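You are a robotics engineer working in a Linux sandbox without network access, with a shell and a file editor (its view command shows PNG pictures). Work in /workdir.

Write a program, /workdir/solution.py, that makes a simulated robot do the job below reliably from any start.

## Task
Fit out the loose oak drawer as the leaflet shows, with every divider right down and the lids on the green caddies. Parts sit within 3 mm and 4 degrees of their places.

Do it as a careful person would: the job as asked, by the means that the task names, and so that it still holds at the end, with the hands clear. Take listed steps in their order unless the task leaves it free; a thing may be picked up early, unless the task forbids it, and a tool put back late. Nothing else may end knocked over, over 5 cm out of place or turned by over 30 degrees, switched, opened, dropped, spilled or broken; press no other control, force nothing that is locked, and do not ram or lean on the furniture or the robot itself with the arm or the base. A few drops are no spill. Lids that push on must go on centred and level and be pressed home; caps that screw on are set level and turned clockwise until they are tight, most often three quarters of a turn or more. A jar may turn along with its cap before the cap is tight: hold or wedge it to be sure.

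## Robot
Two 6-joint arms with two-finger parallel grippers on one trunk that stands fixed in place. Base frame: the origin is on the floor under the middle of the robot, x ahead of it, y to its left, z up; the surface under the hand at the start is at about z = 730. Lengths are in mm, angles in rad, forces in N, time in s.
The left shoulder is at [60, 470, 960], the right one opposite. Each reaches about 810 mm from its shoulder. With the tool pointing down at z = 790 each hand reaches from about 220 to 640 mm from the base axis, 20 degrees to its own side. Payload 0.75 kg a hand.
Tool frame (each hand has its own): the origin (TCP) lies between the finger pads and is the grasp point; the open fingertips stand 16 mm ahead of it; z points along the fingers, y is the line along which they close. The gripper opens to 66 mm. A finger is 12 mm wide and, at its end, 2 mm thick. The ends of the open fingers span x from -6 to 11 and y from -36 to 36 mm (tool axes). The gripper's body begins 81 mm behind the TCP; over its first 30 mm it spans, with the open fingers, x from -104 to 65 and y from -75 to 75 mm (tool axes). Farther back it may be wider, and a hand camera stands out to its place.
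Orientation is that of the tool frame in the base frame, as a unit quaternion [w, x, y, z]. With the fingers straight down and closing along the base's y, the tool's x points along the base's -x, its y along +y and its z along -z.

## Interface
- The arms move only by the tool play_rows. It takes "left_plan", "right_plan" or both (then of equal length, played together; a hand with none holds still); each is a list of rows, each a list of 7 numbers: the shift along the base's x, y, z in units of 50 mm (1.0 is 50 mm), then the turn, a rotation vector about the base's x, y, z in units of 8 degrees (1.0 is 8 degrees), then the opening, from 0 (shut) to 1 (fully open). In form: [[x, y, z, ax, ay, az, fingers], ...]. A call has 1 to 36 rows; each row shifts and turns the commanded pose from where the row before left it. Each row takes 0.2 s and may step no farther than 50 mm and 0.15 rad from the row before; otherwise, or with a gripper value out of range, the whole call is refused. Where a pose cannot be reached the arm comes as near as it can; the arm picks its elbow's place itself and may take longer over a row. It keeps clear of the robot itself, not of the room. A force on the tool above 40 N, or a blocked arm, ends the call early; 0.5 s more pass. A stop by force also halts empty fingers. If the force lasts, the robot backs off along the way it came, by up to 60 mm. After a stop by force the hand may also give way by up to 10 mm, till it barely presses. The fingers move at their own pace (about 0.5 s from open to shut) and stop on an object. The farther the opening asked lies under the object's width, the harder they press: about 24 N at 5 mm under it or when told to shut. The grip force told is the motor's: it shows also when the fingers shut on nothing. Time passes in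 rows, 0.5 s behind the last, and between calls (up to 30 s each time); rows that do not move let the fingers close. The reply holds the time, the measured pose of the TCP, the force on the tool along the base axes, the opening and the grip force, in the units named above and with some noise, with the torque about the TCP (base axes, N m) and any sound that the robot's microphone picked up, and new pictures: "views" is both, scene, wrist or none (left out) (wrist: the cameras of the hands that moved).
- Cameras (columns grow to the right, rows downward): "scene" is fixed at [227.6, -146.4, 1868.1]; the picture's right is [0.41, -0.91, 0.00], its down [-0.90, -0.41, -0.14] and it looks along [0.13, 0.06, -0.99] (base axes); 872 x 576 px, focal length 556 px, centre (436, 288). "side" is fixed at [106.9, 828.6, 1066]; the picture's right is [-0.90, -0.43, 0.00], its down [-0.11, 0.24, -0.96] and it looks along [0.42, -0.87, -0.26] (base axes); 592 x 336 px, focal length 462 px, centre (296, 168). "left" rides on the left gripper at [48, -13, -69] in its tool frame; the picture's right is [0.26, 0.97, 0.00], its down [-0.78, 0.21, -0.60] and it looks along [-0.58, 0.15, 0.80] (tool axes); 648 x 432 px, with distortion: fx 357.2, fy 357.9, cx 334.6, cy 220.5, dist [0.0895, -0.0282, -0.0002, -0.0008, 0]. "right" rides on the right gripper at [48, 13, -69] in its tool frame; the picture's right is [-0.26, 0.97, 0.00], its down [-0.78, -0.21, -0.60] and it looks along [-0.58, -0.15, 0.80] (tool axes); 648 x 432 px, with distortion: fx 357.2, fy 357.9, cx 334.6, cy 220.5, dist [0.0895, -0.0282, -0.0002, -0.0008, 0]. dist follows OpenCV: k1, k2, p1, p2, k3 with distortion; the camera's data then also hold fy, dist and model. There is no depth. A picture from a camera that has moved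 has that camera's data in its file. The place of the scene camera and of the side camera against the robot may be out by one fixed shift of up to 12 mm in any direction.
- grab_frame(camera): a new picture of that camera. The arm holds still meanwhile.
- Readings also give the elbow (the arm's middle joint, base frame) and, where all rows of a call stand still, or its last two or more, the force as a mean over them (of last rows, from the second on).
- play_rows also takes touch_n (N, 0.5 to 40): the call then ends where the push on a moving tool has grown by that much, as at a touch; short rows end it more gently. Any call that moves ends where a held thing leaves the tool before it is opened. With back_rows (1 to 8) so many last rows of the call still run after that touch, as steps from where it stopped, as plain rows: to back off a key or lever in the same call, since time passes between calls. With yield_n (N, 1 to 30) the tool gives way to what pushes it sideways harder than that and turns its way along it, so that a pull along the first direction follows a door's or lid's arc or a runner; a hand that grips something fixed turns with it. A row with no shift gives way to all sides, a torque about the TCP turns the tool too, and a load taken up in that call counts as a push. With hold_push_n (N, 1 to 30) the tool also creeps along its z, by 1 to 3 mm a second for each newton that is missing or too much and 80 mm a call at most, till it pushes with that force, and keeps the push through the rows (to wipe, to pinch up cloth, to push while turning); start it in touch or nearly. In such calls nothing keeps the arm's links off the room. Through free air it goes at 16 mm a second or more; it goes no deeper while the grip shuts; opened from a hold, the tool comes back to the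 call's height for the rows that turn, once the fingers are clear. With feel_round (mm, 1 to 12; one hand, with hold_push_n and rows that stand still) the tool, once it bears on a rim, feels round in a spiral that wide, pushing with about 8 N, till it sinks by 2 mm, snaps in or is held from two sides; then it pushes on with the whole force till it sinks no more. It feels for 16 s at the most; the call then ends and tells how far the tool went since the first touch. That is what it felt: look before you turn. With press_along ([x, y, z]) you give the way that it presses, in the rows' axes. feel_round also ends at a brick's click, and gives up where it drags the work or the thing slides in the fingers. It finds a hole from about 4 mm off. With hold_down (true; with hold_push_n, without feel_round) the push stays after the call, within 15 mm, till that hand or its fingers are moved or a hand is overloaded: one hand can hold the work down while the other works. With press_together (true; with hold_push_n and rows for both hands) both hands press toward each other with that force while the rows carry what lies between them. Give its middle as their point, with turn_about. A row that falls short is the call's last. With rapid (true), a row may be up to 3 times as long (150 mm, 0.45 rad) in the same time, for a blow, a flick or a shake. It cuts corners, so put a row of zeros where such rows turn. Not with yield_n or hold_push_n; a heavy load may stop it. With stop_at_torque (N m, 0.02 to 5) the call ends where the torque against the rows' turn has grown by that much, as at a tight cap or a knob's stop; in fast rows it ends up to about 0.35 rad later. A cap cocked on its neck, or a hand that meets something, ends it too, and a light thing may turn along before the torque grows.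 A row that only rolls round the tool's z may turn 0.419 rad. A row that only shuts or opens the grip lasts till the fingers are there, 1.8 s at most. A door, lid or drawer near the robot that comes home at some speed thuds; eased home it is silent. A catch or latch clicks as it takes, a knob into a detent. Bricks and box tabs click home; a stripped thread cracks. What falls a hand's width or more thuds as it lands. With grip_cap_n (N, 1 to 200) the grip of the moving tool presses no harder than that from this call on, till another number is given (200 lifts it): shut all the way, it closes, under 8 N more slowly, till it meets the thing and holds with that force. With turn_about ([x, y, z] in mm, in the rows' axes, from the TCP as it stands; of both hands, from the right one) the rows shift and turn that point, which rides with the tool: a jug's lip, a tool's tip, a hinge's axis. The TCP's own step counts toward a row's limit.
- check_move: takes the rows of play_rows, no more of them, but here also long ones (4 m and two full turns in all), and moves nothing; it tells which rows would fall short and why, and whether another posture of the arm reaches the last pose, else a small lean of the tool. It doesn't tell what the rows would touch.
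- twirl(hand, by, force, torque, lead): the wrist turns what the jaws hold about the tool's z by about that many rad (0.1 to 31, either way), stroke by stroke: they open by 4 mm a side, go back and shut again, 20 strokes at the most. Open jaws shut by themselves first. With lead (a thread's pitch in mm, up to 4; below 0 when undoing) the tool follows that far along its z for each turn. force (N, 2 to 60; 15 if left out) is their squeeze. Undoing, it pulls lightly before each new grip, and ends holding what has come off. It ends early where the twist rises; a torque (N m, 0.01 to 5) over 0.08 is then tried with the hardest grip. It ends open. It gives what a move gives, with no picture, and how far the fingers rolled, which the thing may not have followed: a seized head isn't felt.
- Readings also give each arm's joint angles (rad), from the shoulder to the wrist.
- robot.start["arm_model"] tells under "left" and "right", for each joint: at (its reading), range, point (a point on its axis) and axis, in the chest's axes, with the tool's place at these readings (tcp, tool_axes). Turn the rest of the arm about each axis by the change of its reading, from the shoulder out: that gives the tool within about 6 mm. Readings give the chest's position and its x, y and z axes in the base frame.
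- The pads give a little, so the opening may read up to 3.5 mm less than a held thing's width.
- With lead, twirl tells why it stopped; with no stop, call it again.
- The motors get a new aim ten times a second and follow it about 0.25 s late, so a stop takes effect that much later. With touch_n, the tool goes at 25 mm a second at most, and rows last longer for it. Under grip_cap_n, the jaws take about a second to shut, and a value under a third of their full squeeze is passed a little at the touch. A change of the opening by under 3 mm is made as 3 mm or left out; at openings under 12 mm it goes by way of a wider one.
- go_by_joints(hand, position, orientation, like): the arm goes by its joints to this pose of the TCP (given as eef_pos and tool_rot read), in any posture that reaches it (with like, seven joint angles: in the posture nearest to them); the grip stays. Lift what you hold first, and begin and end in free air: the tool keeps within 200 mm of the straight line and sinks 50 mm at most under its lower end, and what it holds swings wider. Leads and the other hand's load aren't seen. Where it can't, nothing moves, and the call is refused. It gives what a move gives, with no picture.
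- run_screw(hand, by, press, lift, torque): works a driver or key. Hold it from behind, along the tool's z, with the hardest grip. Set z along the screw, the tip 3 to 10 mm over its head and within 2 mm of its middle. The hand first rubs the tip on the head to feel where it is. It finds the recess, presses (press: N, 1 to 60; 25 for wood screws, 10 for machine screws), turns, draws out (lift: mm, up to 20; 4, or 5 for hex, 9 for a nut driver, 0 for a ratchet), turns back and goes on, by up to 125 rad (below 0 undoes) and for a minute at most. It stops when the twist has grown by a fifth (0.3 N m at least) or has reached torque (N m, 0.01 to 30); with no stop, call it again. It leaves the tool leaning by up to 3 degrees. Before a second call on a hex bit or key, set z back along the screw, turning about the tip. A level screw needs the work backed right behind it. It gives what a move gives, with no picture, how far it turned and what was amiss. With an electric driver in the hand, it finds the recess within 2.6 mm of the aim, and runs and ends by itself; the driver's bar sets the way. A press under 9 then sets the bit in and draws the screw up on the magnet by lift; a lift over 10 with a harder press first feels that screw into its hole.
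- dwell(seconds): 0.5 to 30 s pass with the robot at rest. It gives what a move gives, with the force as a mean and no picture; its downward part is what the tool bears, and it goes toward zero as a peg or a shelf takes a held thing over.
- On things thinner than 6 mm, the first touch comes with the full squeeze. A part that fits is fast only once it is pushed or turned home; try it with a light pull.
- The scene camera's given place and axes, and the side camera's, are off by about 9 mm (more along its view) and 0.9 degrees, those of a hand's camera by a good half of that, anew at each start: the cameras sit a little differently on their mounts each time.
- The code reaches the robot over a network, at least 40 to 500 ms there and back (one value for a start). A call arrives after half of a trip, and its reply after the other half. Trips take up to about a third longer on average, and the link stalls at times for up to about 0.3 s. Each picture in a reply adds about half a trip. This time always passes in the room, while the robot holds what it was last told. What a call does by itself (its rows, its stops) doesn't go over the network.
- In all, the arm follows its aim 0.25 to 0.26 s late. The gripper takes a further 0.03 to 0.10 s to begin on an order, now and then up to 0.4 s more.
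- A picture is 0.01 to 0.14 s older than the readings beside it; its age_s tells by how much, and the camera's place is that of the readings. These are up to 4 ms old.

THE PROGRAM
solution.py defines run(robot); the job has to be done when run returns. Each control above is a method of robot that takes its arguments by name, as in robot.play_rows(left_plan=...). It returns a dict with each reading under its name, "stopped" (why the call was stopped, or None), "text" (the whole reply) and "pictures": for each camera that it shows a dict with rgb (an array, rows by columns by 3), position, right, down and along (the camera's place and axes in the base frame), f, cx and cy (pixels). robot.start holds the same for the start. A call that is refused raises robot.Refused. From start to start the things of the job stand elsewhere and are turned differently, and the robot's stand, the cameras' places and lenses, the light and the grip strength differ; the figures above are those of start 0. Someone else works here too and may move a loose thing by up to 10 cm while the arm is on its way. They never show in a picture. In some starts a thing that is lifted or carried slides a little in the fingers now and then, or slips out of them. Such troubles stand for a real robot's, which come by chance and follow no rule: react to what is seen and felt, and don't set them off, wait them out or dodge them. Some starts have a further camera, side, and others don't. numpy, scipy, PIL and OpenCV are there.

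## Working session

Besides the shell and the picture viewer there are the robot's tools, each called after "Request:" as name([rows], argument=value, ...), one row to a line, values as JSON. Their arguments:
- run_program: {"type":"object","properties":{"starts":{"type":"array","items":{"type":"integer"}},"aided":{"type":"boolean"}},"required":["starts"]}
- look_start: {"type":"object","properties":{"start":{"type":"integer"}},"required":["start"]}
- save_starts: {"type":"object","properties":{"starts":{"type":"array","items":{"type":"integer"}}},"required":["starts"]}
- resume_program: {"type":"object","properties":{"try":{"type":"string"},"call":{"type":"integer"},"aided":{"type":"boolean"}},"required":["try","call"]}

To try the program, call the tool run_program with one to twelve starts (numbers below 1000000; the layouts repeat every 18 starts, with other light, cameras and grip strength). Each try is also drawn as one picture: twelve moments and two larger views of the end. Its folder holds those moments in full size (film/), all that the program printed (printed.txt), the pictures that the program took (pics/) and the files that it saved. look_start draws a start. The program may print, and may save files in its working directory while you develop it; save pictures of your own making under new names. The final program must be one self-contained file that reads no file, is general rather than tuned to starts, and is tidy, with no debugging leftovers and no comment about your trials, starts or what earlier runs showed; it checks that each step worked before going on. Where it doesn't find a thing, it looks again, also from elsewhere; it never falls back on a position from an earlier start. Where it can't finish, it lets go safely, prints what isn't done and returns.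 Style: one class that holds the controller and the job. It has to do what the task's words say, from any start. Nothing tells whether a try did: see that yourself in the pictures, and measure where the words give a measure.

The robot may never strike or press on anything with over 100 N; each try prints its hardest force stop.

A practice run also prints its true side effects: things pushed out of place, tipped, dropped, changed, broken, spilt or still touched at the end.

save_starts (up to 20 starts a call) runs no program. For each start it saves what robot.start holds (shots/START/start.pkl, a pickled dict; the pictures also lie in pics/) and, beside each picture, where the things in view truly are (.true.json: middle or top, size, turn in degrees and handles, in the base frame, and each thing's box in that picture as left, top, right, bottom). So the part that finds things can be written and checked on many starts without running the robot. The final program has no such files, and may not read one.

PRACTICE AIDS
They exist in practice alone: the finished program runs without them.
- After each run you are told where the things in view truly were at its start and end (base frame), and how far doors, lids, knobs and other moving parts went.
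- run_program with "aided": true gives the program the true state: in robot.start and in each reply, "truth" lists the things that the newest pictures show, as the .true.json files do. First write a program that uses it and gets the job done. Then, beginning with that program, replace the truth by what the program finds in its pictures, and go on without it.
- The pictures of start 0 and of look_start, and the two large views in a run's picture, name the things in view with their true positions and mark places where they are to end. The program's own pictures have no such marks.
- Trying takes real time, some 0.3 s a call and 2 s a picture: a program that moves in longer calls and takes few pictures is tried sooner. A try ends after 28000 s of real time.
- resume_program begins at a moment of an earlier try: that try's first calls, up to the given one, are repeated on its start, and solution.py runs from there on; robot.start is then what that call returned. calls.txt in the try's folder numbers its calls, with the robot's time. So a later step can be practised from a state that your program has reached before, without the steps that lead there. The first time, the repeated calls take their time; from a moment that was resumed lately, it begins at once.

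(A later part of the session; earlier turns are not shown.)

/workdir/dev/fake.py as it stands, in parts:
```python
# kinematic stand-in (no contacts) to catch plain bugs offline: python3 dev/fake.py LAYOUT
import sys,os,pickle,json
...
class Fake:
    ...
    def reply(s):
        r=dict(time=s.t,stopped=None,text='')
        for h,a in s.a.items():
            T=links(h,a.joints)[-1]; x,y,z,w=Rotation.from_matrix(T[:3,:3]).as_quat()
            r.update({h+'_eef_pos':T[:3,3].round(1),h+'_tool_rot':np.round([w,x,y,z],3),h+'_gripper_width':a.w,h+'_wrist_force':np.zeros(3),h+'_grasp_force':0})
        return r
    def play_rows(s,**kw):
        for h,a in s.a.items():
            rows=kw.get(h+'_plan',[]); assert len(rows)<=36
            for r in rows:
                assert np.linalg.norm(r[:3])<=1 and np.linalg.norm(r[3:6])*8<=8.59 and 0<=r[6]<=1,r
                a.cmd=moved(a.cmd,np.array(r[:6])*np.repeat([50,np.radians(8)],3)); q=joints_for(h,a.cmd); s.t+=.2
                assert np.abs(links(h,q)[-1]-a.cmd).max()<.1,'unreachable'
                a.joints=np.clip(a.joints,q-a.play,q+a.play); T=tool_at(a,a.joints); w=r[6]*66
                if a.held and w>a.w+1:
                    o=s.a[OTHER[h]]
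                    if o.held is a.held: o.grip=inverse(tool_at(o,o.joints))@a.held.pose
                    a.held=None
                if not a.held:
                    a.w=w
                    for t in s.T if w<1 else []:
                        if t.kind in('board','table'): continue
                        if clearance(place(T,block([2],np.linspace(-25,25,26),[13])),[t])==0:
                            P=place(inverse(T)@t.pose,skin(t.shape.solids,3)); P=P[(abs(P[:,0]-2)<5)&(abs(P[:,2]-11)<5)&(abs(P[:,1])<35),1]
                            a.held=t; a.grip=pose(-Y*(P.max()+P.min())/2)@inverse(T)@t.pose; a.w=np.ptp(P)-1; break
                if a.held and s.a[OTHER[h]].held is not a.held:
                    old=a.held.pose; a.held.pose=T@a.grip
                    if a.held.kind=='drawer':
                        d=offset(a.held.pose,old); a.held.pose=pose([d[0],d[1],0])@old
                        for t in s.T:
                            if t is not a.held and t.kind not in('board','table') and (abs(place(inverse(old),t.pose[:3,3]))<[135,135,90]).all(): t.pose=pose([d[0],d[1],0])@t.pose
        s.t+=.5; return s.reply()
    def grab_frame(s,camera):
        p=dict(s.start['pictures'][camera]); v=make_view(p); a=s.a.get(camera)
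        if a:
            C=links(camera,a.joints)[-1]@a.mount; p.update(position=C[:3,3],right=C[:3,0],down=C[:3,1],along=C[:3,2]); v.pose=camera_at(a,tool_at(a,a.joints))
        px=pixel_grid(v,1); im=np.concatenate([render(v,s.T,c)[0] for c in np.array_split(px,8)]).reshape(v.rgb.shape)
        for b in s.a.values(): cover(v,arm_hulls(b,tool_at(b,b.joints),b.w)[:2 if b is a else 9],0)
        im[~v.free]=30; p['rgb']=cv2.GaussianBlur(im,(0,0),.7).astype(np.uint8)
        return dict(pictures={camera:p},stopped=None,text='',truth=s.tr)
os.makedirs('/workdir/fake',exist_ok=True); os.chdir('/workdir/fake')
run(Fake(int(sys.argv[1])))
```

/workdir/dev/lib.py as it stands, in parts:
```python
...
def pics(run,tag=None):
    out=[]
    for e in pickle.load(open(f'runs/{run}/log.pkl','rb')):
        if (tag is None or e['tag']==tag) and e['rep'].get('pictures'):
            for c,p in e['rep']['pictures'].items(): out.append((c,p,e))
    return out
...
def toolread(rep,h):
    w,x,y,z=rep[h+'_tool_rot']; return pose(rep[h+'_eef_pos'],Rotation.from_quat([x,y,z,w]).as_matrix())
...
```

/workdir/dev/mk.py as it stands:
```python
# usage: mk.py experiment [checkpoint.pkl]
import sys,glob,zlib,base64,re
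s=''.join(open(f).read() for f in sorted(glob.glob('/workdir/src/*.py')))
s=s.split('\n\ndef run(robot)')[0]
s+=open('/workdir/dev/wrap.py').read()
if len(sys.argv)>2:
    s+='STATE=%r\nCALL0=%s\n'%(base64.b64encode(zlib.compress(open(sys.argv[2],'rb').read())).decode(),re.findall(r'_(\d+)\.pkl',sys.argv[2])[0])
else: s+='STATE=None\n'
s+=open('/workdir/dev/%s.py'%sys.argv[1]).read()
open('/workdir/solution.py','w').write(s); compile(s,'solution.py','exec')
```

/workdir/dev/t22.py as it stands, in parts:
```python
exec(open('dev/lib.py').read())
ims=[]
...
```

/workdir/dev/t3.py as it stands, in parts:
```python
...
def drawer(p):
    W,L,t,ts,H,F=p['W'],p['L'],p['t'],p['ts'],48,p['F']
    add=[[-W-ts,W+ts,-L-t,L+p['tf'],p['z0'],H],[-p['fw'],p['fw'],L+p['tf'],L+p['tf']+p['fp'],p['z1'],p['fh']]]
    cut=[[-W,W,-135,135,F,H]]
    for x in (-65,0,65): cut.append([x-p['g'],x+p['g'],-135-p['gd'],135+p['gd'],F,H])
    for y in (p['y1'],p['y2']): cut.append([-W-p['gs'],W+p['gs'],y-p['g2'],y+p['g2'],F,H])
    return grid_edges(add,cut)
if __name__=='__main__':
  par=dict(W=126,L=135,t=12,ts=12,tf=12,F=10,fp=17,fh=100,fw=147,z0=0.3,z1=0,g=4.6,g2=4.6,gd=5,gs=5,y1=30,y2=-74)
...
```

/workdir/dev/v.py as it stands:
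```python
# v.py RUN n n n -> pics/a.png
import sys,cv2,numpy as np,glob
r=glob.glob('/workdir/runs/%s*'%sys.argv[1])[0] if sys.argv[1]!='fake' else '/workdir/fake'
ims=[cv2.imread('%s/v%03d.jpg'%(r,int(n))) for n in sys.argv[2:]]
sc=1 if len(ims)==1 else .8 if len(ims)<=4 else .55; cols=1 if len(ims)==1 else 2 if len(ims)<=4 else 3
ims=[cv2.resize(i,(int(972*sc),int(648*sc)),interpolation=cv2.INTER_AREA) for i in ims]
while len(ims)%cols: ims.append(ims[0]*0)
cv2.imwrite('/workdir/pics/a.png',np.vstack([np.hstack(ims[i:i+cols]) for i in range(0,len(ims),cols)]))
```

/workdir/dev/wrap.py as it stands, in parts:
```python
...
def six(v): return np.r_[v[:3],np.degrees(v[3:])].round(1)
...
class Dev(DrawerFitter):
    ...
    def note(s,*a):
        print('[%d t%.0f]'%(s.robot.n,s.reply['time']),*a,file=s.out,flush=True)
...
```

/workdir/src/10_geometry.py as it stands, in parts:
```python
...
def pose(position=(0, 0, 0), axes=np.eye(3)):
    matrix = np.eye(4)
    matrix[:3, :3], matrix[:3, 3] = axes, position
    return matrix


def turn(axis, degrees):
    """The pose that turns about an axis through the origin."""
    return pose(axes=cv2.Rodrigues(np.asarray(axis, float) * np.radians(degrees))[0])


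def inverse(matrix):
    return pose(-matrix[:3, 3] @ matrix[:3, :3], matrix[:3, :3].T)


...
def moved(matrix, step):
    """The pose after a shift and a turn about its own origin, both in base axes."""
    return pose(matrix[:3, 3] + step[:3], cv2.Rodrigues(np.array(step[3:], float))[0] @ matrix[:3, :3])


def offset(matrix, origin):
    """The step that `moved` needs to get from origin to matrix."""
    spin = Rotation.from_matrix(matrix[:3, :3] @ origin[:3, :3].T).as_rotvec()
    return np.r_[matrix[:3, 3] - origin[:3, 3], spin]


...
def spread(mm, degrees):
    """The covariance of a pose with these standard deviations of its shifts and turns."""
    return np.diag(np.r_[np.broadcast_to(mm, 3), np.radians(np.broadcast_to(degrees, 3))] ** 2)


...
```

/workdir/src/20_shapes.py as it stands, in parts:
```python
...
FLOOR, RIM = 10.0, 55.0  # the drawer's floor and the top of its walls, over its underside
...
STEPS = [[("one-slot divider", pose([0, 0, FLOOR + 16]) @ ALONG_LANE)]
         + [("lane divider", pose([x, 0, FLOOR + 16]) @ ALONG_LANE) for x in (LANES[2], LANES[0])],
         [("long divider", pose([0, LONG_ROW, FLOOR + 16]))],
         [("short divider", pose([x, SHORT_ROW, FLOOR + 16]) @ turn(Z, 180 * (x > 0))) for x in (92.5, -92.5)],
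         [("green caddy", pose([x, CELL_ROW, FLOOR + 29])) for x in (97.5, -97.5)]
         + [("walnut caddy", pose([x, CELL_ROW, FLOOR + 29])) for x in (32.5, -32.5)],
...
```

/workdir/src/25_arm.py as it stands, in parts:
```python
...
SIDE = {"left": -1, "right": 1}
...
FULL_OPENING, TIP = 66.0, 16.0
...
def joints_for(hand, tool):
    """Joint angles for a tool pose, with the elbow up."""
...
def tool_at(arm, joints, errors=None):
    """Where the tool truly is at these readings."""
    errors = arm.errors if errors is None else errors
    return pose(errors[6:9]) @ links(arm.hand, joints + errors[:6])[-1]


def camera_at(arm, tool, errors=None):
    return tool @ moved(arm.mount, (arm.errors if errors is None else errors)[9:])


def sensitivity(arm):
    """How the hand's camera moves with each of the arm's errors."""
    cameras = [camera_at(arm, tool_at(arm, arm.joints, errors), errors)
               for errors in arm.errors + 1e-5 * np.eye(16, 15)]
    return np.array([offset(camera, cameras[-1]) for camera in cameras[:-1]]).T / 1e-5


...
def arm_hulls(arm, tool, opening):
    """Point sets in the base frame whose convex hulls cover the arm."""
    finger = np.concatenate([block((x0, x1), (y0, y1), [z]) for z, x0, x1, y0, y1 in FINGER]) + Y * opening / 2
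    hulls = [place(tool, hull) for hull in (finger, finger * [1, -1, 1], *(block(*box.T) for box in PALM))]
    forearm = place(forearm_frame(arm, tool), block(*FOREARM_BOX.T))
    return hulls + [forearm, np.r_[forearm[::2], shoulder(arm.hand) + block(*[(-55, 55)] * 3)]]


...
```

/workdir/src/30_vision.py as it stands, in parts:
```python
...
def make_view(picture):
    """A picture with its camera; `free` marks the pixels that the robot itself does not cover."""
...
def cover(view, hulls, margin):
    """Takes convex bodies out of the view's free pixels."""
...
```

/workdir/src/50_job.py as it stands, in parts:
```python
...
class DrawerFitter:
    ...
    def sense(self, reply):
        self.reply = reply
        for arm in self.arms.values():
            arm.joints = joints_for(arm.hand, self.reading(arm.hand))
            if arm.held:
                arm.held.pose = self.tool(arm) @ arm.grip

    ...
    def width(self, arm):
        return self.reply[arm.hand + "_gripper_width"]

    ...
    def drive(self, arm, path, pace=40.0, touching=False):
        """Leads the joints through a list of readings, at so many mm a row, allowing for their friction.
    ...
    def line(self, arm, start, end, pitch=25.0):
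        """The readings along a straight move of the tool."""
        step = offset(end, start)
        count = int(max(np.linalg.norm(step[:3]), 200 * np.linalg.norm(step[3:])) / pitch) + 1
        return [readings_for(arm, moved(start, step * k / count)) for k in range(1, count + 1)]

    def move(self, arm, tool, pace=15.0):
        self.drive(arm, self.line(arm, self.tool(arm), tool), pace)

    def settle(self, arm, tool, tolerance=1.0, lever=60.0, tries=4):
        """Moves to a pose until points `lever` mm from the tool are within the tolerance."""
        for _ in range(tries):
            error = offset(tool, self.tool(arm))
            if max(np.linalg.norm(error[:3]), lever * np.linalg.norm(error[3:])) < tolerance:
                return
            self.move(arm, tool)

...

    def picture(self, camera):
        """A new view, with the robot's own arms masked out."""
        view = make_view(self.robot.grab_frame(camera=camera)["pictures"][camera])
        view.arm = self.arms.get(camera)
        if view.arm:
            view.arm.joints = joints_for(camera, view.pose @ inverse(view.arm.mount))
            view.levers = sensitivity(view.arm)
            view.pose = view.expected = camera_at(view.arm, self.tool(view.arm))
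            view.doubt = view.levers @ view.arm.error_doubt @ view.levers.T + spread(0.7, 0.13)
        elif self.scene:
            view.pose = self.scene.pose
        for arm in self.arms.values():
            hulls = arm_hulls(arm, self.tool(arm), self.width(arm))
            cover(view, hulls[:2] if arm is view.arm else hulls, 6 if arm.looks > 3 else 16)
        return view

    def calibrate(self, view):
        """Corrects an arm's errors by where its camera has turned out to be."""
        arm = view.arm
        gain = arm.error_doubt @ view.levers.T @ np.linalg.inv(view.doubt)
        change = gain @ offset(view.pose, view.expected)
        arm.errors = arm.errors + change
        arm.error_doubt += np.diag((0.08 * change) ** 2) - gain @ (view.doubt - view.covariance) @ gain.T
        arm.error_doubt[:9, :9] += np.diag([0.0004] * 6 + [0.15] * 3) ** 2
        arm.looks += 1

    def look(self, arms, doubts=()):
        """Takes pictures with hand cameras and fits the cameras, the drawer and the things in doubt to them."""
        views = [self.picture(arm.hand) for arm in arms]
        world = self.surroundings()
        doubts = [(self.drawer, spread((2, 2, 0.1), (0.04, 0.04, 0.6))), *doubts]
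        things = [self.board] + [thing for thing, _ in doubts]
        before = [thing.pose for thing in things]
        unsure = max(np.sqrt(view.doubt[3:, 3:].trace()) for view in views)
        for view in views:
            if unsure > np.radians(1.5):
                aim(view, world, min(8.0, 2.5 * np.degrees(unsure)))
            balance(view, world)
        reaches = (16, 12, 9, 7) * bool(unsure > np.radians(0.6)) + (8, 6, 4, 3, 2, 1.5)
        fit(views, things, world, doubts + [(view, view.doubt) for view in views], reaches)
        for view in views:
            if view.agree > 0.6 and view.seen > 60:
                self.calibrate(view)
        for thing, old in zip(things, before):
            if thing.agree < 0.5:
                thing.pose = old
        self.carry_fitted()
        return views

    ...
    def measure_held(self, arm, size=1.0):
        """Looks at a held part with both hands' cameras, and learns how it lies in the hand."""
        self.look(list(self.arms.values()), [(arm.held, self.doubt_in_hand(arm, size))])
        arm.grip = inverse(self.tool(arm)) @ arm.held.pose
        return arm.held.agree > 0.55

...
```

View /workdir/pics/a.png

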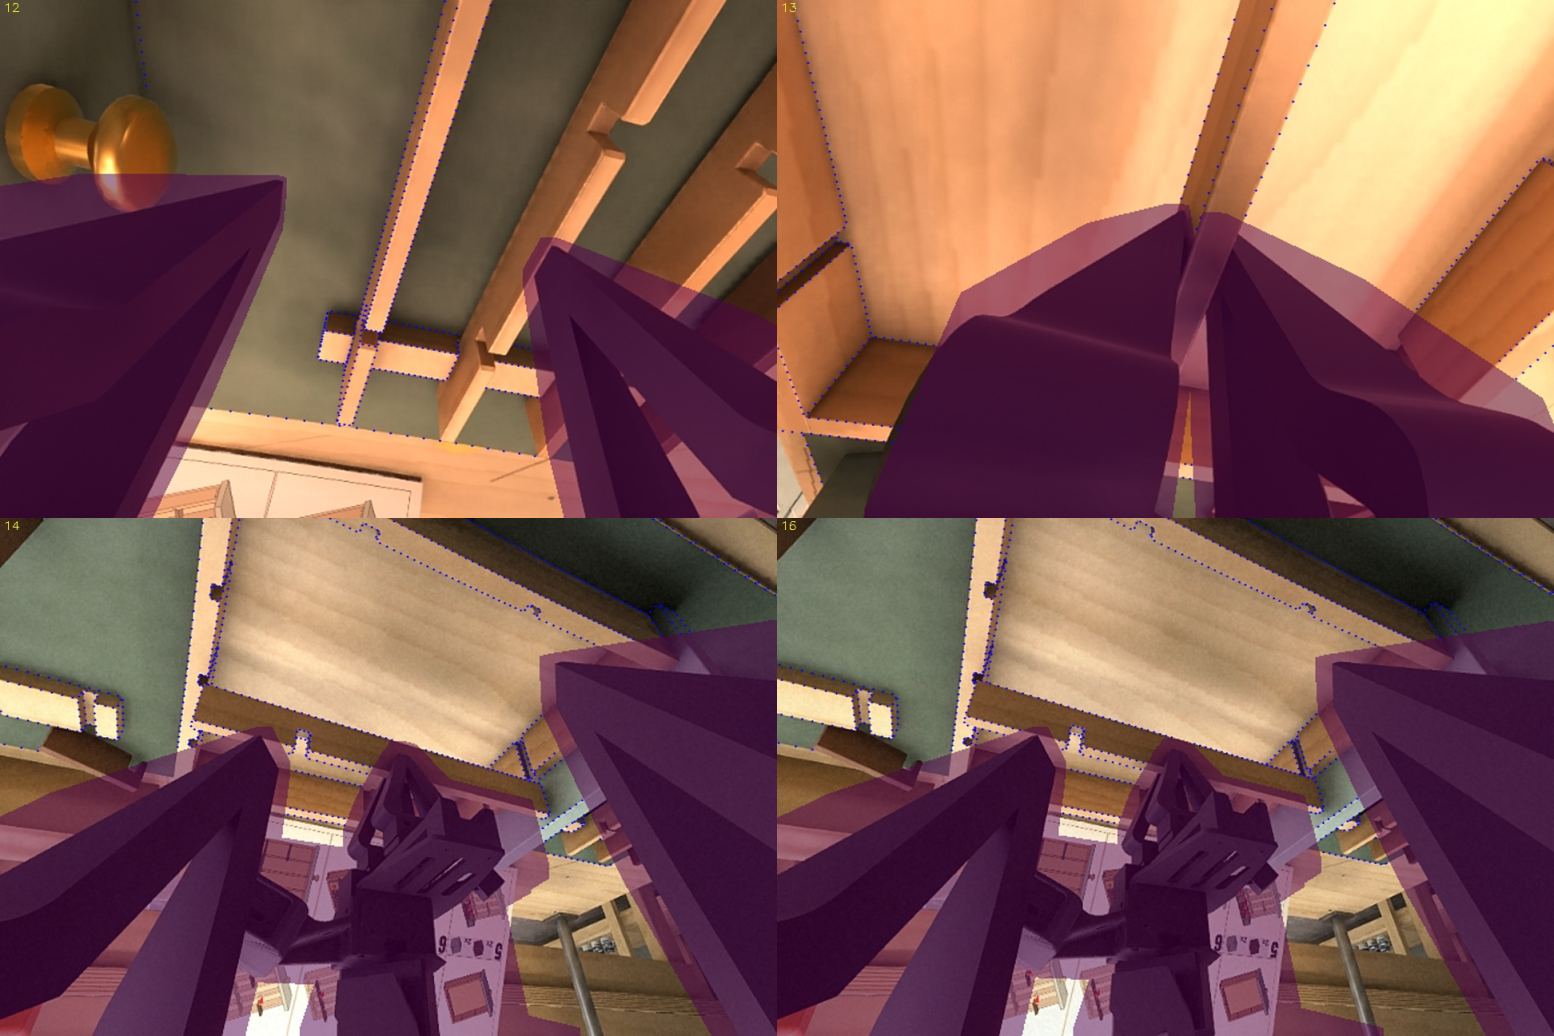

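```bash
cd /workdir; cat > dev/jt.py <<'E'
# jt.py RUN hand first last : commanded and read joint steps (mrad)
exec(open('dev/lib.py').read())
def track(run,h):
    st,C=pickle.load(open(glob.glob('runs/%s*'%run)[0]+'/calls.pkl','rb'))
    cmd=toolread(st,h); q=joints_for(h,cmd); out=[]; M=None
    if st.get('pictures') and h in st['pictures']: M=inverse(cmd)@make_view(st['pictures'][h]).pose
    for n,(name,kw,r) in enumerate(C,1):
        if name=='grab_frame':
            if kw['camera']==h and M is not None:
                p=r['pictures'][h]; q=joints_for(h,make_view({**p,'rgb':np.zeros((2,2,3))}).pose@inverse(M)); out.append((n,'pic',joints_for(h,cmd),q,r))
            continue
        rows=kw.get(h+'_plan',[])
        for w in rows: cmd=moved(cmd,np.array(w[:6])*np.repeat([50,np.radians(8)],3))
        out.append((n,len(rows),joints_for(h,cmd),joints_for(h,toolread(r,h)),r))
    return out
if __name__=='__main__':
    np.set_printoptions(precision=0,formatter={'float':lambda x:'%5.0f'%x})
    O=track(sys.argv[1],sys.argv[2])
    for a,b in zip(O,O[1:]):
        if int(sys.argv[3])<=b[0]<=int(sys.argv[4]): print('%3d %3s'%b[:2],'dc',(b[2]-a[2])*1e3,'dq',(b[3]-a[3])*1e3,'lag',(b[2]-b[3])*1e3,b[4].get('time',''))
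E
python3 dev/jt.py 012 left 27 58
```

```text
 27  16 dc [ 1110   882  -199    12  -641   406] dq [ 1122   855  -158    -1  -661   427] lag [    4    25   -31    -1    11    -2] 86.2
 28 pic dc [    0     0     0     0     0     0] dq [    1     2    -2    -2    -1     1] lag [    3    24   -29     1    12    -3] 
 29   3 dc [  -16    55   -19     1   -25   -25] dq [  -15    54   -20     4   -17   -28] lag [    1    25   -28    -3     4    -0] 88.7
 30   2 dc [   -2    32    32   -12   -46    11] dq [   -1    34    16   -10   -45     0] lag [    1    23   -13    -5     2    10] 90.0
 31   3 dc [   -1   -35   -23    11    -2     9] dq [   -0     1   -12     4    -6    14] lag [    0   -12   -24     1     6     5] 91.7
 32   2 dc [    0    -2    18     3    12   -11] dq [   -1    -0     5     3     5    -4] lag [    2   -15   -11     1    12    -2] 93.0
 33   4 dc [    3    68     5    -1   -47    -1] dq [    2    33    14     4   -45    -5] lag [    3    20   -20    -4    10     2] 94.8
 34   2 dc [   -4    18   -18    -5   -17    10] dq [   -0    17    -9    -9   -16    16] lag [   -0    22   -29    -0     9    -3] 96.2
 35   2 dc [   -0    12    14     8   -11   -15] dq [    1    13    -2     9    -5   -12] lag [   -2    21   -13    -0     3    -6] 97.6
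 36   3 dc [    0   -37     4    -7    -5    -0] dq [   -1     0     2    -0    -8    -9] lag [   -1   -16   -11    -7     6     2] 99.3
 37   2 dc [   -1    -1     2    -4     8     4] dq [   -1    -1     4    -7    -4     3] lag [   -2   -17   -13    -4    17     3] 100.8
 38   2 dc [    0     0     0     0     0     0] dq [    1    -2     2     4     1     1] lag [   -2   -14   -16    -8    16     2] 102.4
 39   7 dc [    1   -99   -25     4   111    -1] dq [   -2   -97   -10    -1   110     1] lag [   -0   -17   -30    -3    18     1] 104.8
 40  29 dc [  462   461  -905     7   483 -1114] dq [  457   437  -925    20   500 -1121] lag [    4     7   -10   -17     0     8] 112.0
 41   2 dc [    3     3    22   -20   -39    15] dq [    2     5    20   -15   -37    12] lag [    5     5    -8   -21    -2    12] 113.4
 42   0 dc [    0     0     0     0     0     0] dq [    1     0     7    -2    -5     0] lag [    3     4   -16   -19     4    12] 119.6
 43 pic dc [    0     0     0     0     0     0] dq [   -1    -3     4    -1    -1    -0] lag [    4     7   -20   -18     5    12] 
 45   2 dc [    2     4    -6     5   -17     6] dq [    1     6    -8     4   -11     5] lag [    5     5   -18   -17    -1    13] 122.7
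 46   2 dc [    0    -0    14    -0    10     1] dq [   -0    -1     6     1     3    -1] lag [    5     5   -10   -18     7    14] 124.1
 47 pic dc [    0     0     0     0     0     0] dq [   -0    -4     8    -1    -4    -1] lag [    6     9   -18   -17    11    15] 
 49   2 dc [    3    -4    13   -10   -28     6] dq [   -0     6     2    -5   -12     1] lag [    8    -1    -7   -22    -5    20] 127.1
 50 pic dc [    0     0     0     0     0     0] dq [    0    -4     8    -3    -3     0] lag [    8     4   -15   -19    -2    20] 
 52   3 dc [    4   -43    -9     1    13     6] dq [    4     1    -5    -1     8     9] lag [    8   -41   -19   -18     3    18] 130.5
 53 pic dc [    0     0     0     0     0     0] dq [    0    -4     6    -2    -3     1] lag [    7   -36   -25   -16     7    16] 
 55   3 dc [   -4    41     1     1   -18    -5] dq [    1     3    -7     1    -5     1] lag [    2     1   -18   -16    -7    11] 133.6
 56 pic dc [    0     0     0     0     0     0] dq [   -1    -4     8    -1    -5    -1] lag [    3     5   -25   -15    -1    12] 
 58   3 dc [   -2   -47    -3     3    17    -3] dq [   -4    -6    -8     7    13    -4] lag [    4   -36   -20   -19     2    13] 137.1
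```

```bash
cd /workdir; cat > dev/t23.py <<'E'
exec(open('dev/lib.py').read())
for run in ('003_start2','003_start14'):
  for h in SIDE:
    M=[inverse(toolread(e['rep'],h))@make_view(p).pose for c,p,e in pics(run) if c==h and h+'_eef_pos' in e['rep']]
    D=np.array([offset(m,M[0]) for m in M])*[1,1,1,1e3,1e3,1e3]
    print(run,h,M[0][:3,3],'mean',D[1:].mean(0),'sd',D[1:].std(0))
print({k:(v.tolist() if hasattr(v,'tolist') else v) for k,v in pics('003_start2')[5][1].items() if k!='rgb'})
st,C=pickle.load(open('runs/012_start2/calls.pkl','rb'))
M=inverse(toolread(st,'left'))@make_view(st['pictures']['left']).pose; print(M[:3,3])
for a,b in zip(C,C[1:]):
    if b[0]=='grab_frame' and b[1]['camera']=='left':
        p=b[2]['pictures']['left']; print(offset(inverse(toolread(a[2],'left'))@make_view({**p,'rgb':np.zeros((2,2,3))}).pose,M)*[1,1,1,1e3,1e3,1e3])
print(C[50][2].keys(),C[50][2]['text'][:900], C[51][2]['text'][:1500])
E
python3 dev/t23.py
```

```text
003_start2 left [ 47.23 -11.94 -68.82] mean [ 0.46 -0.3  -0.14 -1.58  0.66  0.94] sd [0.56 0.24 0.18 0.71 0.83 0.67]
003_start2 right [ 47.92  13.05 -70.58] mean [-0.42 -0.17  0.3   0.66  0.28  0.2 ] sd [0.35 0.19 0.18 0.65 0.86 0.92]
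003_start14 left [ 48.31 -12.51 -68.74] mean [-0.24 -0.62 -0.22  0.45 -1.48 -0.04] sd [0.26 0.39 0.13 1.   0.64 0.64]
003_start14 right [ 47.9   12.53 -70.32] mean [ 0.11  0.19 -0.01  0.24  0.6  -0.31] sd [0.21 0.32 0.19 1.01 0.89 0.75]
{'position': [220.3, 34.4, 954.9], 'right': [-0.235, 0.9716, -0.0273], 'down': [0.5443, 0.1548, 0.8245], 'along': [0.8053, 0.179, -0.5653], 'f': 357.2, 'cx': 334.6, 'cy': 220.5, 'fy': 357.9, 'dist': [0.0895, -0.0282, -0.0002, -0.0008, 0.0], 'model': 'radial', 'age_s': 0.048}
[ 47.23 -11.94 -68.82]
[ 0.15 -0.51 -0.12 -1.35 -0.94  0.06]
[-0.48 -0.64  0.01 -1.01 -0.21  1.08]
[ 1.33 -0.44 -0.01 -2.72  0.31  1.06]
[ 0.89 -0.3  -0.   -0.95 -0.98 -0.69]
[-0.09  0.02 -0.46 -0.66 -0.58  3.31]
[ 1.38 -0.73 -0.05 -2.58 -0.06  1.47]
[-0.39 -0.46  0.26 -0.61 -1.3   0.84]
[ 0.86 -0.   -0.26 -0.69  1.46  0.  ]
[ 1.11 -0.29 -0.06 -0.75  0.98  1.08]
[ 1.01 -0.49 -0.17 -2.23  2.31  1.08]
[ 0.49 -0.41 -0.65 -2.47 -0.12  0.03]
[ 0.95  0.02 -0.04 -1.55 -1.04  0.21]
dict_keys(['stopped', 'text', 'taken', 'truth', 'pictures']) taken time: 130.5
left_eef_pos: [415.2, 47.8, 828.3]
left_tool_rot: [0.016, 0.679, 0.734, -0.023]
left_wrist_force: [0.8, -2.1, -5.7]
left_wrist_torque: [-0.2, -0.12, 0.01]
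left_gripper_width: 7.2
left_grasp_force: 33.0
left_joint angles: [0.857, 0.819, 0.0, 1.072, 0.044, 1.216, -0.651]
left_elbow: [229.9, 274.0, 1122.1]
right_eef_pos: [253.7, -23.5, 977.0]
right_tool_rot: [0.14, -0.348, 0.924, 0.082]
right_wrist_force: [-1.9, -3.0, 0.4]
right_wrist_torque: [-0.08, 0.07, -0.03]
right_gripper_width: 66.1
right_grasp_force: 0.1
right_joint angles: [1.201, 0.255, 0.0, 1.548, -0.113, 1.031, 0.525]
right_elbow: [108.0, -346.1, 1235.1]
left joints allow a turn about the tool's z of: [2.269, -3.665]
chest position: [0.1, -0.0, 960.1]
chest axes: [[1.0, 0.0, 0.0], [0.0, 1.0, 0.0], [0.0, 0.0, 1.0]]
```

```bash
cd /workdir; python3 - <<'E'
p='src/50_job.py'; s=open(p).read()
a=s.index("    def picture(self"); b=s.index("    def calibrate")
s=s[:a]+'''    def mask_arms(self, view, own=None):
        """Takes the robot's arms out of a view's free pixels."""
        for arm in self.arms.values():
            hulls = arm_hulls(arm, self.tool(arm), self.width(arm))
            cover(view, hulls[:2] if arm is own else hulls, 5 if arm.looks > 3 else 16)

    def hand_views(self, arms):
        """New views of these arms' cameras, placed by what is known of the arms' errors."""
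        plans = {arm.hand + "_plan": [[0.0] * 6 + [arm.opening / FULL_OPENING]] for arm in arms}
        self.sense(self.robot.play_rows(**plans, views="wrist"))
        views = []
        for arm in arms:
            view = make_view(self.reply["pictures"][arm.hand])
            view.arm, view.levers = arm, sensitivity(arm)
            view.pose = view.expected = camera_at(arm, self.tool(arm))
            view.doubt = view.levers @ arm.error_doubt @ view.levers.T + spread(0.7, 0.13)
            self.mask_arms(view, arm)
            views.append(view)
        return views

'''+s[b:]
s=s.replace("views = [self.picture(arm.hand) for arm in arms]","views = self.hand_views(arms)")
s+='''
    def lead_in(self, arm, seat, end, side, roll):
        """A function that gives the tool's pose for the held divider's lowest corner at an offset from where that
        corner is when the divider is level with the drawer's rim; the divider rolls and pitches about the corner."""
        corner = pose(arm.held.shape.solids[0][1] * [end, side, -1])
        entry = self.drawer.pose @ pose((RIM - FLOOR) * Z) @ seat @ corner

        def tool(along, across, depth, rolled=0.0, pitch=0.0):
            return (entry @ pose([end * along, side * across, -depth]) @ turn(Y, end * pitch)
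                    @ turn(X, -side * roll * rolled) @ inverse(corner) @ inverse(arm.grip))
        return tool

    def push_through(self, arm, tools, pace=5.0):
        """Leads the tool through poses that may lie beyond what it touches."""
        path, start = [], tool_at(arm, arm.goal)
        for tool in tools:
            path += self.line(arm, start, tool, 14)
            start = tool
        self.drive(arm, path, pace, touching=True)
'''
open(p,'w').write(s)
p='dev/fake.py'; s=open(p).read()
s=s.replace("s.t+=.5; return s.reply()","s.t+=.5; r=s.reply()\n        if kw.get('views')=='wrist': r['pictures']={h:s.grab_frame(h)['pictures'][h] for h in s.a if h+'_plan' in kw}\n        return r")
s=s.replace("os.makedirs(","STATE=None\nos.makedirs(")
open(p,'w').write(s)
E
cat > dev/x3.py <<'E'
def main(d):
    kind,seat=STEPS[0][0]
    arm=d.arms['left']; part=arm.held; rng=np.random.default_rng(0)
    if part is None: return
    def off(): 
        S=d.drawer.pose@pose(45*Z)@seat; return six(offset(inverse(S)@part.pose,np.eye(4)))
    for trial in range(12):
        mode=('plain','roll')[trial%2]; side=(1,-1)[trial//2%2]
        d.settle(arm,d.drawer.pose@pose(53*Z)@seat@inverse(arm.grip),1.5,139,2)
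        d.measure_held(arm); d.note('grip',six(offset(arm.grip,inverse(arm.grasp.pose))))
        T=d.lead_in(arm,seat,1,side,18)
        if mode=='plain':
            d.settle(arm,T(0,0,-5),.7,139,4); d.note(mode,'start',off())
            for dep in (0,5,10): d.push_through(arm,[T(0,0,dep)]); d.note('  ',dep,off())
            if off()[2]>-7:
                for k in range(2):
                    d.push_through(arm,[T(a,c,7) for a,c in ((0,4),(0,-4),(3,0),(-3,0),(0,0))]+[T(0,0,12)]); d.note('   wig',off())
                    if off()[2]<-7: break
        else:
            d.move(arm,T(-1.5,-3,-9,1,1.2)); d.settle(arm,T(-1.5,-3,-5,1,1.2),1.2,139,3); d.note(mode,side,'start err',six(offset(d.tool(arm),T(-1.5,-3,-5,1,1.2))))
            for a in ((-1.5,-3,5,1,1.2),(3,-3,5,1,1.2),(3,-3,7,1,0),(2,3,8,1,0),(1,2,11,.4,0),(0,0,15,0,0)):
                d.push_through(arm,[T(*a)]); d.note('  ',a,six(offset(d.tool(arm),T(*a))))
            d.note('   end',off())
        d.move(arm,d.drawer.pose@pose(58*Z)@seat@inverse(arm.grip),6)
E
ls runs/012_start2/cp*; python3 dev/mk.py x3 runs/012_start2/cp_hover_46.pkl
```

```text
runs/012_start2/cp_cal_26.pkl
runs/012_start2/cp_hover_46.pkl
```

Request:
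resume_program(try="012_start2", call=46, aided=true)

```text
start 2: the program ran to its end; ended at 361 s after 112 calls; force stops 1, the hardest at 40 N; side effects: drawer lane mid is still touched; picture: runs/013_start2/film.png
truly, at the start (base frame, mm): lane divider middle [417.0, 425.0, 759.0], turned 0.0 degrees; one-slot divider middle [417.0, 315.0, 759.0], turned 0.0 degrees; lane divider middle [417.0, 370.0, 759.0], turned 0.0 degrees; long walnut divider middle [417.0, 480.0, 759.0], turned 0.0 degrees; short walnut divider middle [582.0, -159.0, 755.0], turned 60.0 degrees; short walnut divider middle [474.0, -254.0, 755.0], turned -40.0 degrees; painted caddy middle [291.0, -231.0, 768.0], turned -71.0 degrees; walnut caddy middle [305.0, -327.0, 768.0], turned -19.0 degrees; walnut caddy middle [372.0, -214.0, 768.0], turned -159.0 degrees; painted caddy middle [527.0, -419.0, 765.0], turned -123.0 degrees; caddy lid middle [398.0, -366.0, 754.0], turned 137.0 degrees; caddy lid middle [495.0, -325.0, 754.0], turned -82.0 degrees; loose oak drawer middle [420.0, 76.0, 789.0], turned -180.0 degrees; drawer kit board middle [425.0, 60.0, 741.0], turned -90.0 degrees; electric cross screwdriver middle [679.0, -167.0, 889.0], turned -90.0 degrees
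truly, at the end (base frame, mm): lane divider middle [417.0, 425.0, 759.0], turned 0.0 degrees; one-slot divider middle [323.0, 147.0, 811.0], turned -99.0 degrees; lane divider middle [417.0, 370.0, 759.0], turned 0.0 degrees; long walnut divider middle [417.0, 480.0, 759.0], turned 0.0 degrees; short walnut divider middle [582.0, -159.0, 755.0], turned 60.0 degrees; short walnut divider middle [474.0, -254.0, 755.0], turned -40.0 degrees; painted caddy middle [291.0, -231.0, 768.0], turned -71.0 degrees; walnut caddy middle [305.0, -327.0, 768.0], turned -19.0 degrees; walnut caddy middle [372.0, -214.0, 768.0], turned -159.0 degrees; painted caddy middle [527.0, -419.0, 765.0], turned -123.0 degrees; caddy lid middle [398.0, -366.0, 754.0], turned 137.0 degrees; caddy lid middle [495.0, -325.0, 754.0], turned -82.0 degrees; loose oak drawer middle [395.0, 153.0, 789.0], turned 180.0 degrees; drawer kit board middle [425.0, 60.0, 741.0], turned -90.0 degrees; drawer leaflet middle [763.0, 179.0, 863.0], turned -93.0 degrees; electric cross screwdriver middle [679.0, -167.0, 889.0], turned -90.0 degrees
truly, parts that move: way bar (green end pushed in: it drives in; red: o slides from -5 (shut) to 5 (open) mm: 5 at the start, 5 to 5 on the way, 5 at the end; electric cross screwdriver shaft turns from 0 (shut) to 360 (open) degrees: 0 at the start, 0 to 0 on the way, 0 at the end
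         ~~~~^^^
  File "solution.py", line 1243, in main
    d.push_through(arm,[T(*a)]); d.note('  ',a,six(offset(d.tool(arm),T(*a))))
    ~~~~~~~~~~~~~~^^^^^^^^^^^^^
  File "solution.py", line 1140, in push_through
    self.drive(arm, path, pace, touching=True)
    ~~~~~~~~~~^^^^^^^^^^^^^^^^^^^^^^^^^^^^^^^^
  File "solution.py", line 816, in drive
    self.play(arm, [offset(b, a) / np.repeat([50, np.radians(8)], 3) for a, b in zip(commands, commands[1:])])
    ~~~~~~~~~^^^^^^^^^^^^^^^^^^^^^^^^^^^^^^^^^^^^^^^^^^^^^^^^^^^^^^^^^^^^^^^^^^^^^^^^^^^^^^^^^^^^^^^^^^^^^^^^^
  File "solution.py", line 793, in play
    raise Trouble(f"the {arm.hand} arm was stopped: {self.reply['stopped']}")
<run_path>.Trouble: the left arm was stopped: stopped in row 24 (left hand): the force on the tool passed its limit at 40 N (the readings are from after the stop); the commanded pose is now the measured one
```

```bash
cd /workdir; ls runs | tail -1; grep -v "look#" runs/013*/out.txt | cut -c1-150
```

```text
013_start2
[47 t126]     one-slot divider 0.96/112 moved [-0.4  1.1 -0.1  0.2  0.6 -0.1] sd [0.5 0.5 0.6 0.3 0.3 0.3]
[47 t126] grip [ 1.2  1.  -1.   0.5  0.2  0.4]
[51 t132] plain start [-0.   1.1  6.6 -0.1 -0.   0. ]
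[52 t134]    0 [ 0.2  1.2  1.6  0.2 -0.3  0.1]
[53 t135]    5 [ 0.4  1.1 -1.9  0.2 -0.5  0.1]
[54 t137]    10 [ 0.4  0.7 -7.8  0.1 -0.4  0.1]
[58 t144]     one-slot divider 0.96/114 moved [-0.2  0.4 -0.4  0.  -0.2 -0.1] sd [0.5 0.5 0.6 0.3 0.3 0.3]
[58 t144] grip [ 1.2  1.2 -0.8  0.1  0.1  0.5]
[62 t152] roll 1 start err [ 0.1  0.7 -4.7  0.2  0.3  0.1]
[63 t155]    (-1.5, -3, 5, 1, 1.2) [-1.9  1.5  0.2  0.3  0.1 -0.3]
[64 t157]    (3, -3, 5, 1, 1.2) [-0.5  0.3  0.9  0.2  0.2 -0.1]
[65 t159]    (3, -3, 7, 1, 0) [ 0.8 -1.3  1.3 -0.4 -0.2 -0.4]
[66 t162]    (2, 3, 8, 1, 0) [-2.7 -2.3  2.3 -0.6 -0.1 -0.5]
[67 t167]    (1, 2, 11, 0.4, 0) [ 1.1 -2.5  2.1 -0.3 -0.2 -0.7]
[68 t170]    (0, 0, 15, 0, 0) [ 1.5 -3.4  4.4 -0.6 -0.1 -0.5]
[68 t170]    end [  3.5   1.6 -10.6   0.1  -0.6  -0.5]
[72 t177]     one-slot divider 0.96/114 moved [ 0.1 -0.   0.5 -3.6 -0.1  0.2] sd [0.5 0.5 0.6 0.3 0.3 0.3]
[72 t177] grip [ 1.3  1.2 -1.2  0.  -3.5  0.4]
[76 t183] plain start [-2.5 -1.7  3.7 -0.5  0.6 -0.1]
[77 t186]    0 [-2.7 -0.9 -1.  -0.2  0.3  0.1]
[78 t187]    5 [-1.3  0.5 -4.8  0.   0.1  0.1]
[79 t188]    10 [-0.9 -0.  -9.9  0.1  0.1  0.1]
[83 t196]     one-slot divider 0.97/121 moved [-0.1  0.4 -0.4  3.9 -0.1 -0.1] sd [0.5 0.5 0.6 0.3 0.3 0.3]
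[83 t196] grip [ 1.2  1.1 -1.2 -0.1  0.4  0.4]
[87 t204] roll -1 start err [ 0.9 -1.2  1.6 -0.4 -0.3 -0.2]
[88 t207]    (-1.5, -3, 5, 1, 1.2) [-0.   3.   0.2  0.6  0.2  0.5]
[89 t209]    (3, -3, 5, 1, 1.2) [1.4 2.5 0.5 0.5 0.1 0.7]
[90 t211]    (3, -3, 7, 1, 0) [ 1.5  1.9  5.7  0.5 -0.1  0.3]
[91 t213]    (2, 3, 8, 1, 0) [ 4.2  1.3  4.1 -0.  -0.5  0.5]
[92 t218]    (1, 2, 11, 0.4, 0) [ 3.   0.3  1.2 -0.  -0.6  0.2]
[93 t221]    (0, 0, 15, 0, 0) [-0.1  0.9 -3.5  0.5 -0.1  0.4]
[93 t221]    end [ -1.   -0.  -18.5   0.1   0.5   0.4]
[97 t228]     one-slot divider 0.96/115 moved [ 0.6 -0.5 -0.3  0.   0.1 -0.1] sd [0.5 0.5 0.6 0.3 0.3 0.3]
[97 t228] grip [ 1.2  1.1 -1.7  0.   0.5  0.5]
[101 t235] plain start [ 1.1  0.8  4.4  0.4 -0.3 -0. ]
[102 t237]    0 [-1.7 -1.3 -0.5  0.1  0.1 -0.2]
[103 t238]    5 [-1.4 -0.1 -5.2  0.1  0.1 -0.1]
[104 t240]    10 [ -1.   -0.3 -10.3  -0.1   0.3  -0.1]
[108 t247]     one-slot divider 0.94/113 moved [ 0.5 -0.4  0.6 -0.8 -0.2  0.2] sd [0.5 0.5 0.5 0.3 0.3 0.3]
[108 t247] grip [ 1.1  1.1 -1.7 -0.1 -0.2  0.5]
[110 t253] roll 1 start err [ 0.  -0.2  0.8  0.  -0.1 -0.3]
[111 t255]    (-1.5, -3, 5, 1, 1.2) [-0.2  1.1  0.3 -0.1  0.5 -0.4]
[112 t256]    (3, -3, 5, 1, 1.2) [0.  2.4 0.6 0.  0.3 0.4]
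[113 t259]    (3, -3, 7, 1, 0) [ 1.  -2.   3.7 -0.2  0.  -0.2]
[114 t261]    (2, 3, 8, 1, 0) [ 2.7 -3.2 15.  -1.1 -0.7 -0.3]
[115 t267]    (1, 2, 11, 0.4, 0) [ 1.4 -3.6  5.3 -0.4  0.3 -0. ]
[116 t270]    (0, 0, 15, 0, 0) [ 3.  -4.8  6.4 -0.4  0.1  0. ]
[116 t270]    end [ 4.9  3.  -8.6 -0.1 -0.4  0. ]
[120 t276]     one-slot divider 0.93/112 moved [ 0.3  0.   0.2 -2.6 -0.   0. ] sd [0.5 0.5 0.6 0.3 0.3 0.3]
[120 t276] grip [ 1.2  1.3 -2.1 -0.1 -2.8  0.5]
[124 t283] plain start [-1.  -0.5  3.4 -0.  -0.1 -0.1]
[125 t286]    0 [-2.1  0.3 -1.3 -0.4  0.2 -0.1]
[126 t287]    5 [-1.3  0.7 -5.4 -0.2  0.1 -0.1]
[127 t289]    10 [ -1.3   0.7 -10.7  -0.2   0.2  -0.1]
[131 t296]     one-slot divider 1.00/117 moved [-0.  -0.5 -0.   0.2  0.   0.1] sd [0.5 0.5 0.5 0.3 0.3 0.3]
[131 t296] grip [ 1.   1.1 -2.  -0.1 -2.5  0.4]
[134 t304] roll -1 start err [-0.4 -0.1 -0.1 -0.2  0.   0.1]
[135 t306]    (-1.5, -3, 5, 1, 1.2) [-1.7  0.8  0.5  0.   0.3  0.1]
[136 t308]    (3, -3, 5, 1, 1.2) [-0.8  5.  -1.2  0.4  0.2  0.4]
[137 t310]    (3, -3, 7, 1, 0) [-0.3  2.1  4.   0.2 -0.2  0.2]
[138 t312]    (2, 3, 8, 1, 0) [ 4.3  1.4  3.4 -0.4 -0.7  0.4]
[139 t317]    (1, 2, 11, 0.4, 0) [ 2.5  2.3  2.2 -0.1 -1.   0.1]
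[140 t320]    (0, 0, 15, 0, 0) [-0.3  1.1  0.7  0.1 -0.5  0.3]
[140 t320]    end [ -1.2  -0.3 -14.2   0.5   0.1   0.3]
[143 t326]     one-slot divider 0.99/120 moved [ 0.4 -0.  -0.2 -3.4 -0.3 -0.3] sd [0.5 0.5 0.6 0.3 0.3 0.3]
[143 t326] grip [ 1.   1.2 -1.8 -0.4 -5.8  0.7]
[147 t333] plain start [ 1.9  0.9  8.   0.3 -0.3  0.1]
[148 t336]    0 [-0.8 -0.4 -0.7 -0.4  0.   0. ]
[149 t337]    5 [-0.2  0.2 -4.7 -0.1 -0.1 -0. ]
[150 t338]    10 [-0.3  0.3 -9.2  0.1 -0.3 -0.1]
[153 t344]     one-slot divider 0.97/118 moved [-0.2 -0.2  0.2 -0.2  0.2  0.2] sd [0.5 0.5 0.5 0.3 0.3 0.3]
[153 t344] grip [ 1.   1.  -2.2 -0.3 -6.   0.5]
[157 t355] roll 1 start err [-49.6  62.7 -10.    0.9  -0.4  -2.4]
[158 t360] Traceback (most recent call last):
  File "solution.py", line 1215, in run
    try: main(d)
         ~~~~^^^
  File "solution.py", line 1243, in main
    d.push_through(arm,[T(*a)]); d.note('  ',a,six(offset(d.tool(arm),T(*a))))
    ~~~~~~~~~~~~~~^^^^^^^^^^^^^
  File "solution.py", line 1140, in push_through
    self.drive(arm, path, pace, touching=True)
    ~~~~~~~~~~^^^^^^^^^^^^^^^^^^^^^^^^^^^^^^^^
  File "solution.py", line 816, in drive
    self.play(arm, [offset(b, a) / np.repeat([50, np.radians(8)], 3) for a, b in zip(commands, commands[1:])])
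    ~~~~~~~~~^^^^^^^^^^^^^^^^^^^^^^^^^^^^^^^^^^^^^^^^^^^^^^^^^^^^^^^^^^^^^^^^^^^^^^^^^^^^^^^^^^^^^^^^^^^^^^^^^
  File "solution.py", line 793, in play
    raise Trouble(f"the {arm.hand} arm was stopped: {self.reply['stopped']}")
<run_path>.Trouble: the left arm was stopped: stopped in row 24 (left hand): the force on the tool passed its limit at 40 N (the readings are from aft

[158 t360] end, real 376 s, cpu 4 s
```

```bash
cd /workdir
python3 - <<'E'
import pickle
st,C=pickle.load(open('runs/013_start2/calls.pkl','rb'))
for c in C[-5:-1]: print(c[2]['stopped'],[l for l in c[2]['text'].split('\n') if not l.startswith(('left_','right_','chest'))], c[2]['left_wrist_force'])
E
python3 dev/jt.py 013 left 8 34
```

```text
None ['time: 348.0', "left joints allow a turn about the tool's z of: [2.269, -3.665]"] [-25.2, 22.3, 6.4]
None ['time: 350.1', "left joints allow a turn about the tool's z of: [2.269, -3.665]"] [-1.6, -8.5, 3.1]
None ['time: 352.3', "left joints allow a turn about the tool's z of: [2.269, -3.665]"] [12.9, -20.6, -6.0]
None ['time: 354.6', "left joints allow a turn about the tool's z of: [2.269, -3.84]"] [12.0, -16.4, -5.0]
  8   2 dc [   -0     7     4     0   -11    -0] dq [    0     9     3     0   -10    -0] lag [    2     5     1    -7   -13     4] 136.9
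  9   9 dc [   -0   -68   -31    -1    62     3] dq [    0   -20   -12    -4    47     5] lag [    1   -43   -18    -5     3     2] 139.8
 10   2 dc [    1     1    -5     0   -15    -7] dq [    1    -2    -9    -4    -7    -2] lag [    2   -40   -14    -1    -6    -4] 141.3
 11   3 dc [    1    37    15     2    13    -0] dq [    2    -0    10    -0     6     0] lag [    1    -2    -9     2     1    -4] 142.8
 12   1 dc [    0     0     0     0     0     0] dq [    0     2    -3     0     5     0] lag [    1    -4    -6     1    -4    -4] 144.1
 13  11 dc [  -88   288  -551   214   491   -57] dq [  -85   271  -523   209   477   -64] lag [   -2    13   -34     6    10     3] 147.9
 14   2 dc [   -1    23   -19     7     2   -12] dq [   -1    25   -29     8    10     1] lag [   -2    11   -24     5     2    -9] 149.3
 15   3 dc [    0   -40    17    -5   -15    -7] dq [   -2     5    -2     3    -4    -7] lag [    0   -35    -5    -3    -9   -10] 151.0
 16   1 dc [    4    -7    10    -4    -2    -1] dq [    1     2    10    -4    -5    -0] lag [    3   -43    -5    -4    -6   -10] 152.4
 17   8 dc [    0    47    18    -2   -23    -6] dq [    3   -13    42    -5   -28   -10] lag [    0    16   -28    -0    -1    -6] 155.2
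 18   3 dc [    7    31   -79     9    40    20] dq [    4    50  -102     6    49    17] lag [    3    -3    -6     2   -10    -3] 156.8
 19   7 dc [  -10   -72    87    12   -66   -28] dq [   -6   -31    76    12   -67   -28] lag [   -2   -44     5     2    -9    -4] 159.2
 20   7 dc [   -8    81   -85    -1    44    -0] dq [   -3    15   -30     2    14    -2] lag [   -6    22   -50    -0    21    -2] 161.6
 21  21 dc [   57  -258   418  -133  -339    27] dq [   49  -193   364  -131  -307    22] lag [    2   -43     4    -2   -11     3] 166.8
 22  10 dc [   40   -88   181   -93  -180    58] dq [   39   -94   186   -89  -183    60] lag [    3   -37    -0    -6    -8     1] 169.8
 23   7 dc [    0   -39   -42    -0    74     1] dq [    2   -35   -23    -3    58     0] lag [    1   -41   -20    -4     8     3] 172.1
 24   4 dc [   -5    49    35    -2   -24    10] dq [   -6     1    27    -0   -14     5] lag [    2     7   -12    -6    -1     8] 173.9
 25   2 dc [    8     1   -21    -2    13     5] dq [    6     1    -9    -2    12     7] lag [    4     7   -24    -6    -1     6] 175.4
 26   1 dc [    0     0     0     0     0     0] dq [    0     1    -2    -0     1     0] lag [    4     7   -22    -6    -2     6] 176.6
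 27   2 dc [   13    50   -81   -39    73    22] dq [   14    45   -73   -39    62    27] lag [    3    12   -31    -6     9     1] 178.6
 28   2 dc [   -4     6    -8     0    10   -18] dq [    0     7   -12    -2     9    -8] lag [   -2    11   -27    -4    10    -9] 180.0
 29   3 dc [   -1   -47    17     7     0     0] dq [   -1     4   -10     4    20    -6] lag [   -2   -40     1    -0   -10    -3] 181.6
 30   2 dc [   -1    -5    13    -8    -8    11] dq [   -1    -3    16    -2    -8     3] lag [   -2   -42    -2    -7    -9     4] 182.9
 31   8 dc [    0    53     4    -0   -22     0] dq [   -1     0    16    -1   -24     5] lag [   -0    11   -14    -6    -7    -0] 185.6
 32   2 dc [   -0     7     4    -0   -11     0] dq [   -0     8    -3    -1   -12    -0] lag [    0    10    -7    -6    -7     0] 187.0
 33   2 dc [   -0     7     4    -0   -11     0] dq [    2     7     4    -2   -11     2] lag [   -2    10    -7    -4    -7    -2] 188.4
 34  10 dc [   -0   -78   -41     7    63   -10] dq [   -1   -32   -21     4    52    -7] lag [   -1   -37   -26    -1     4    -5] 191.5
```

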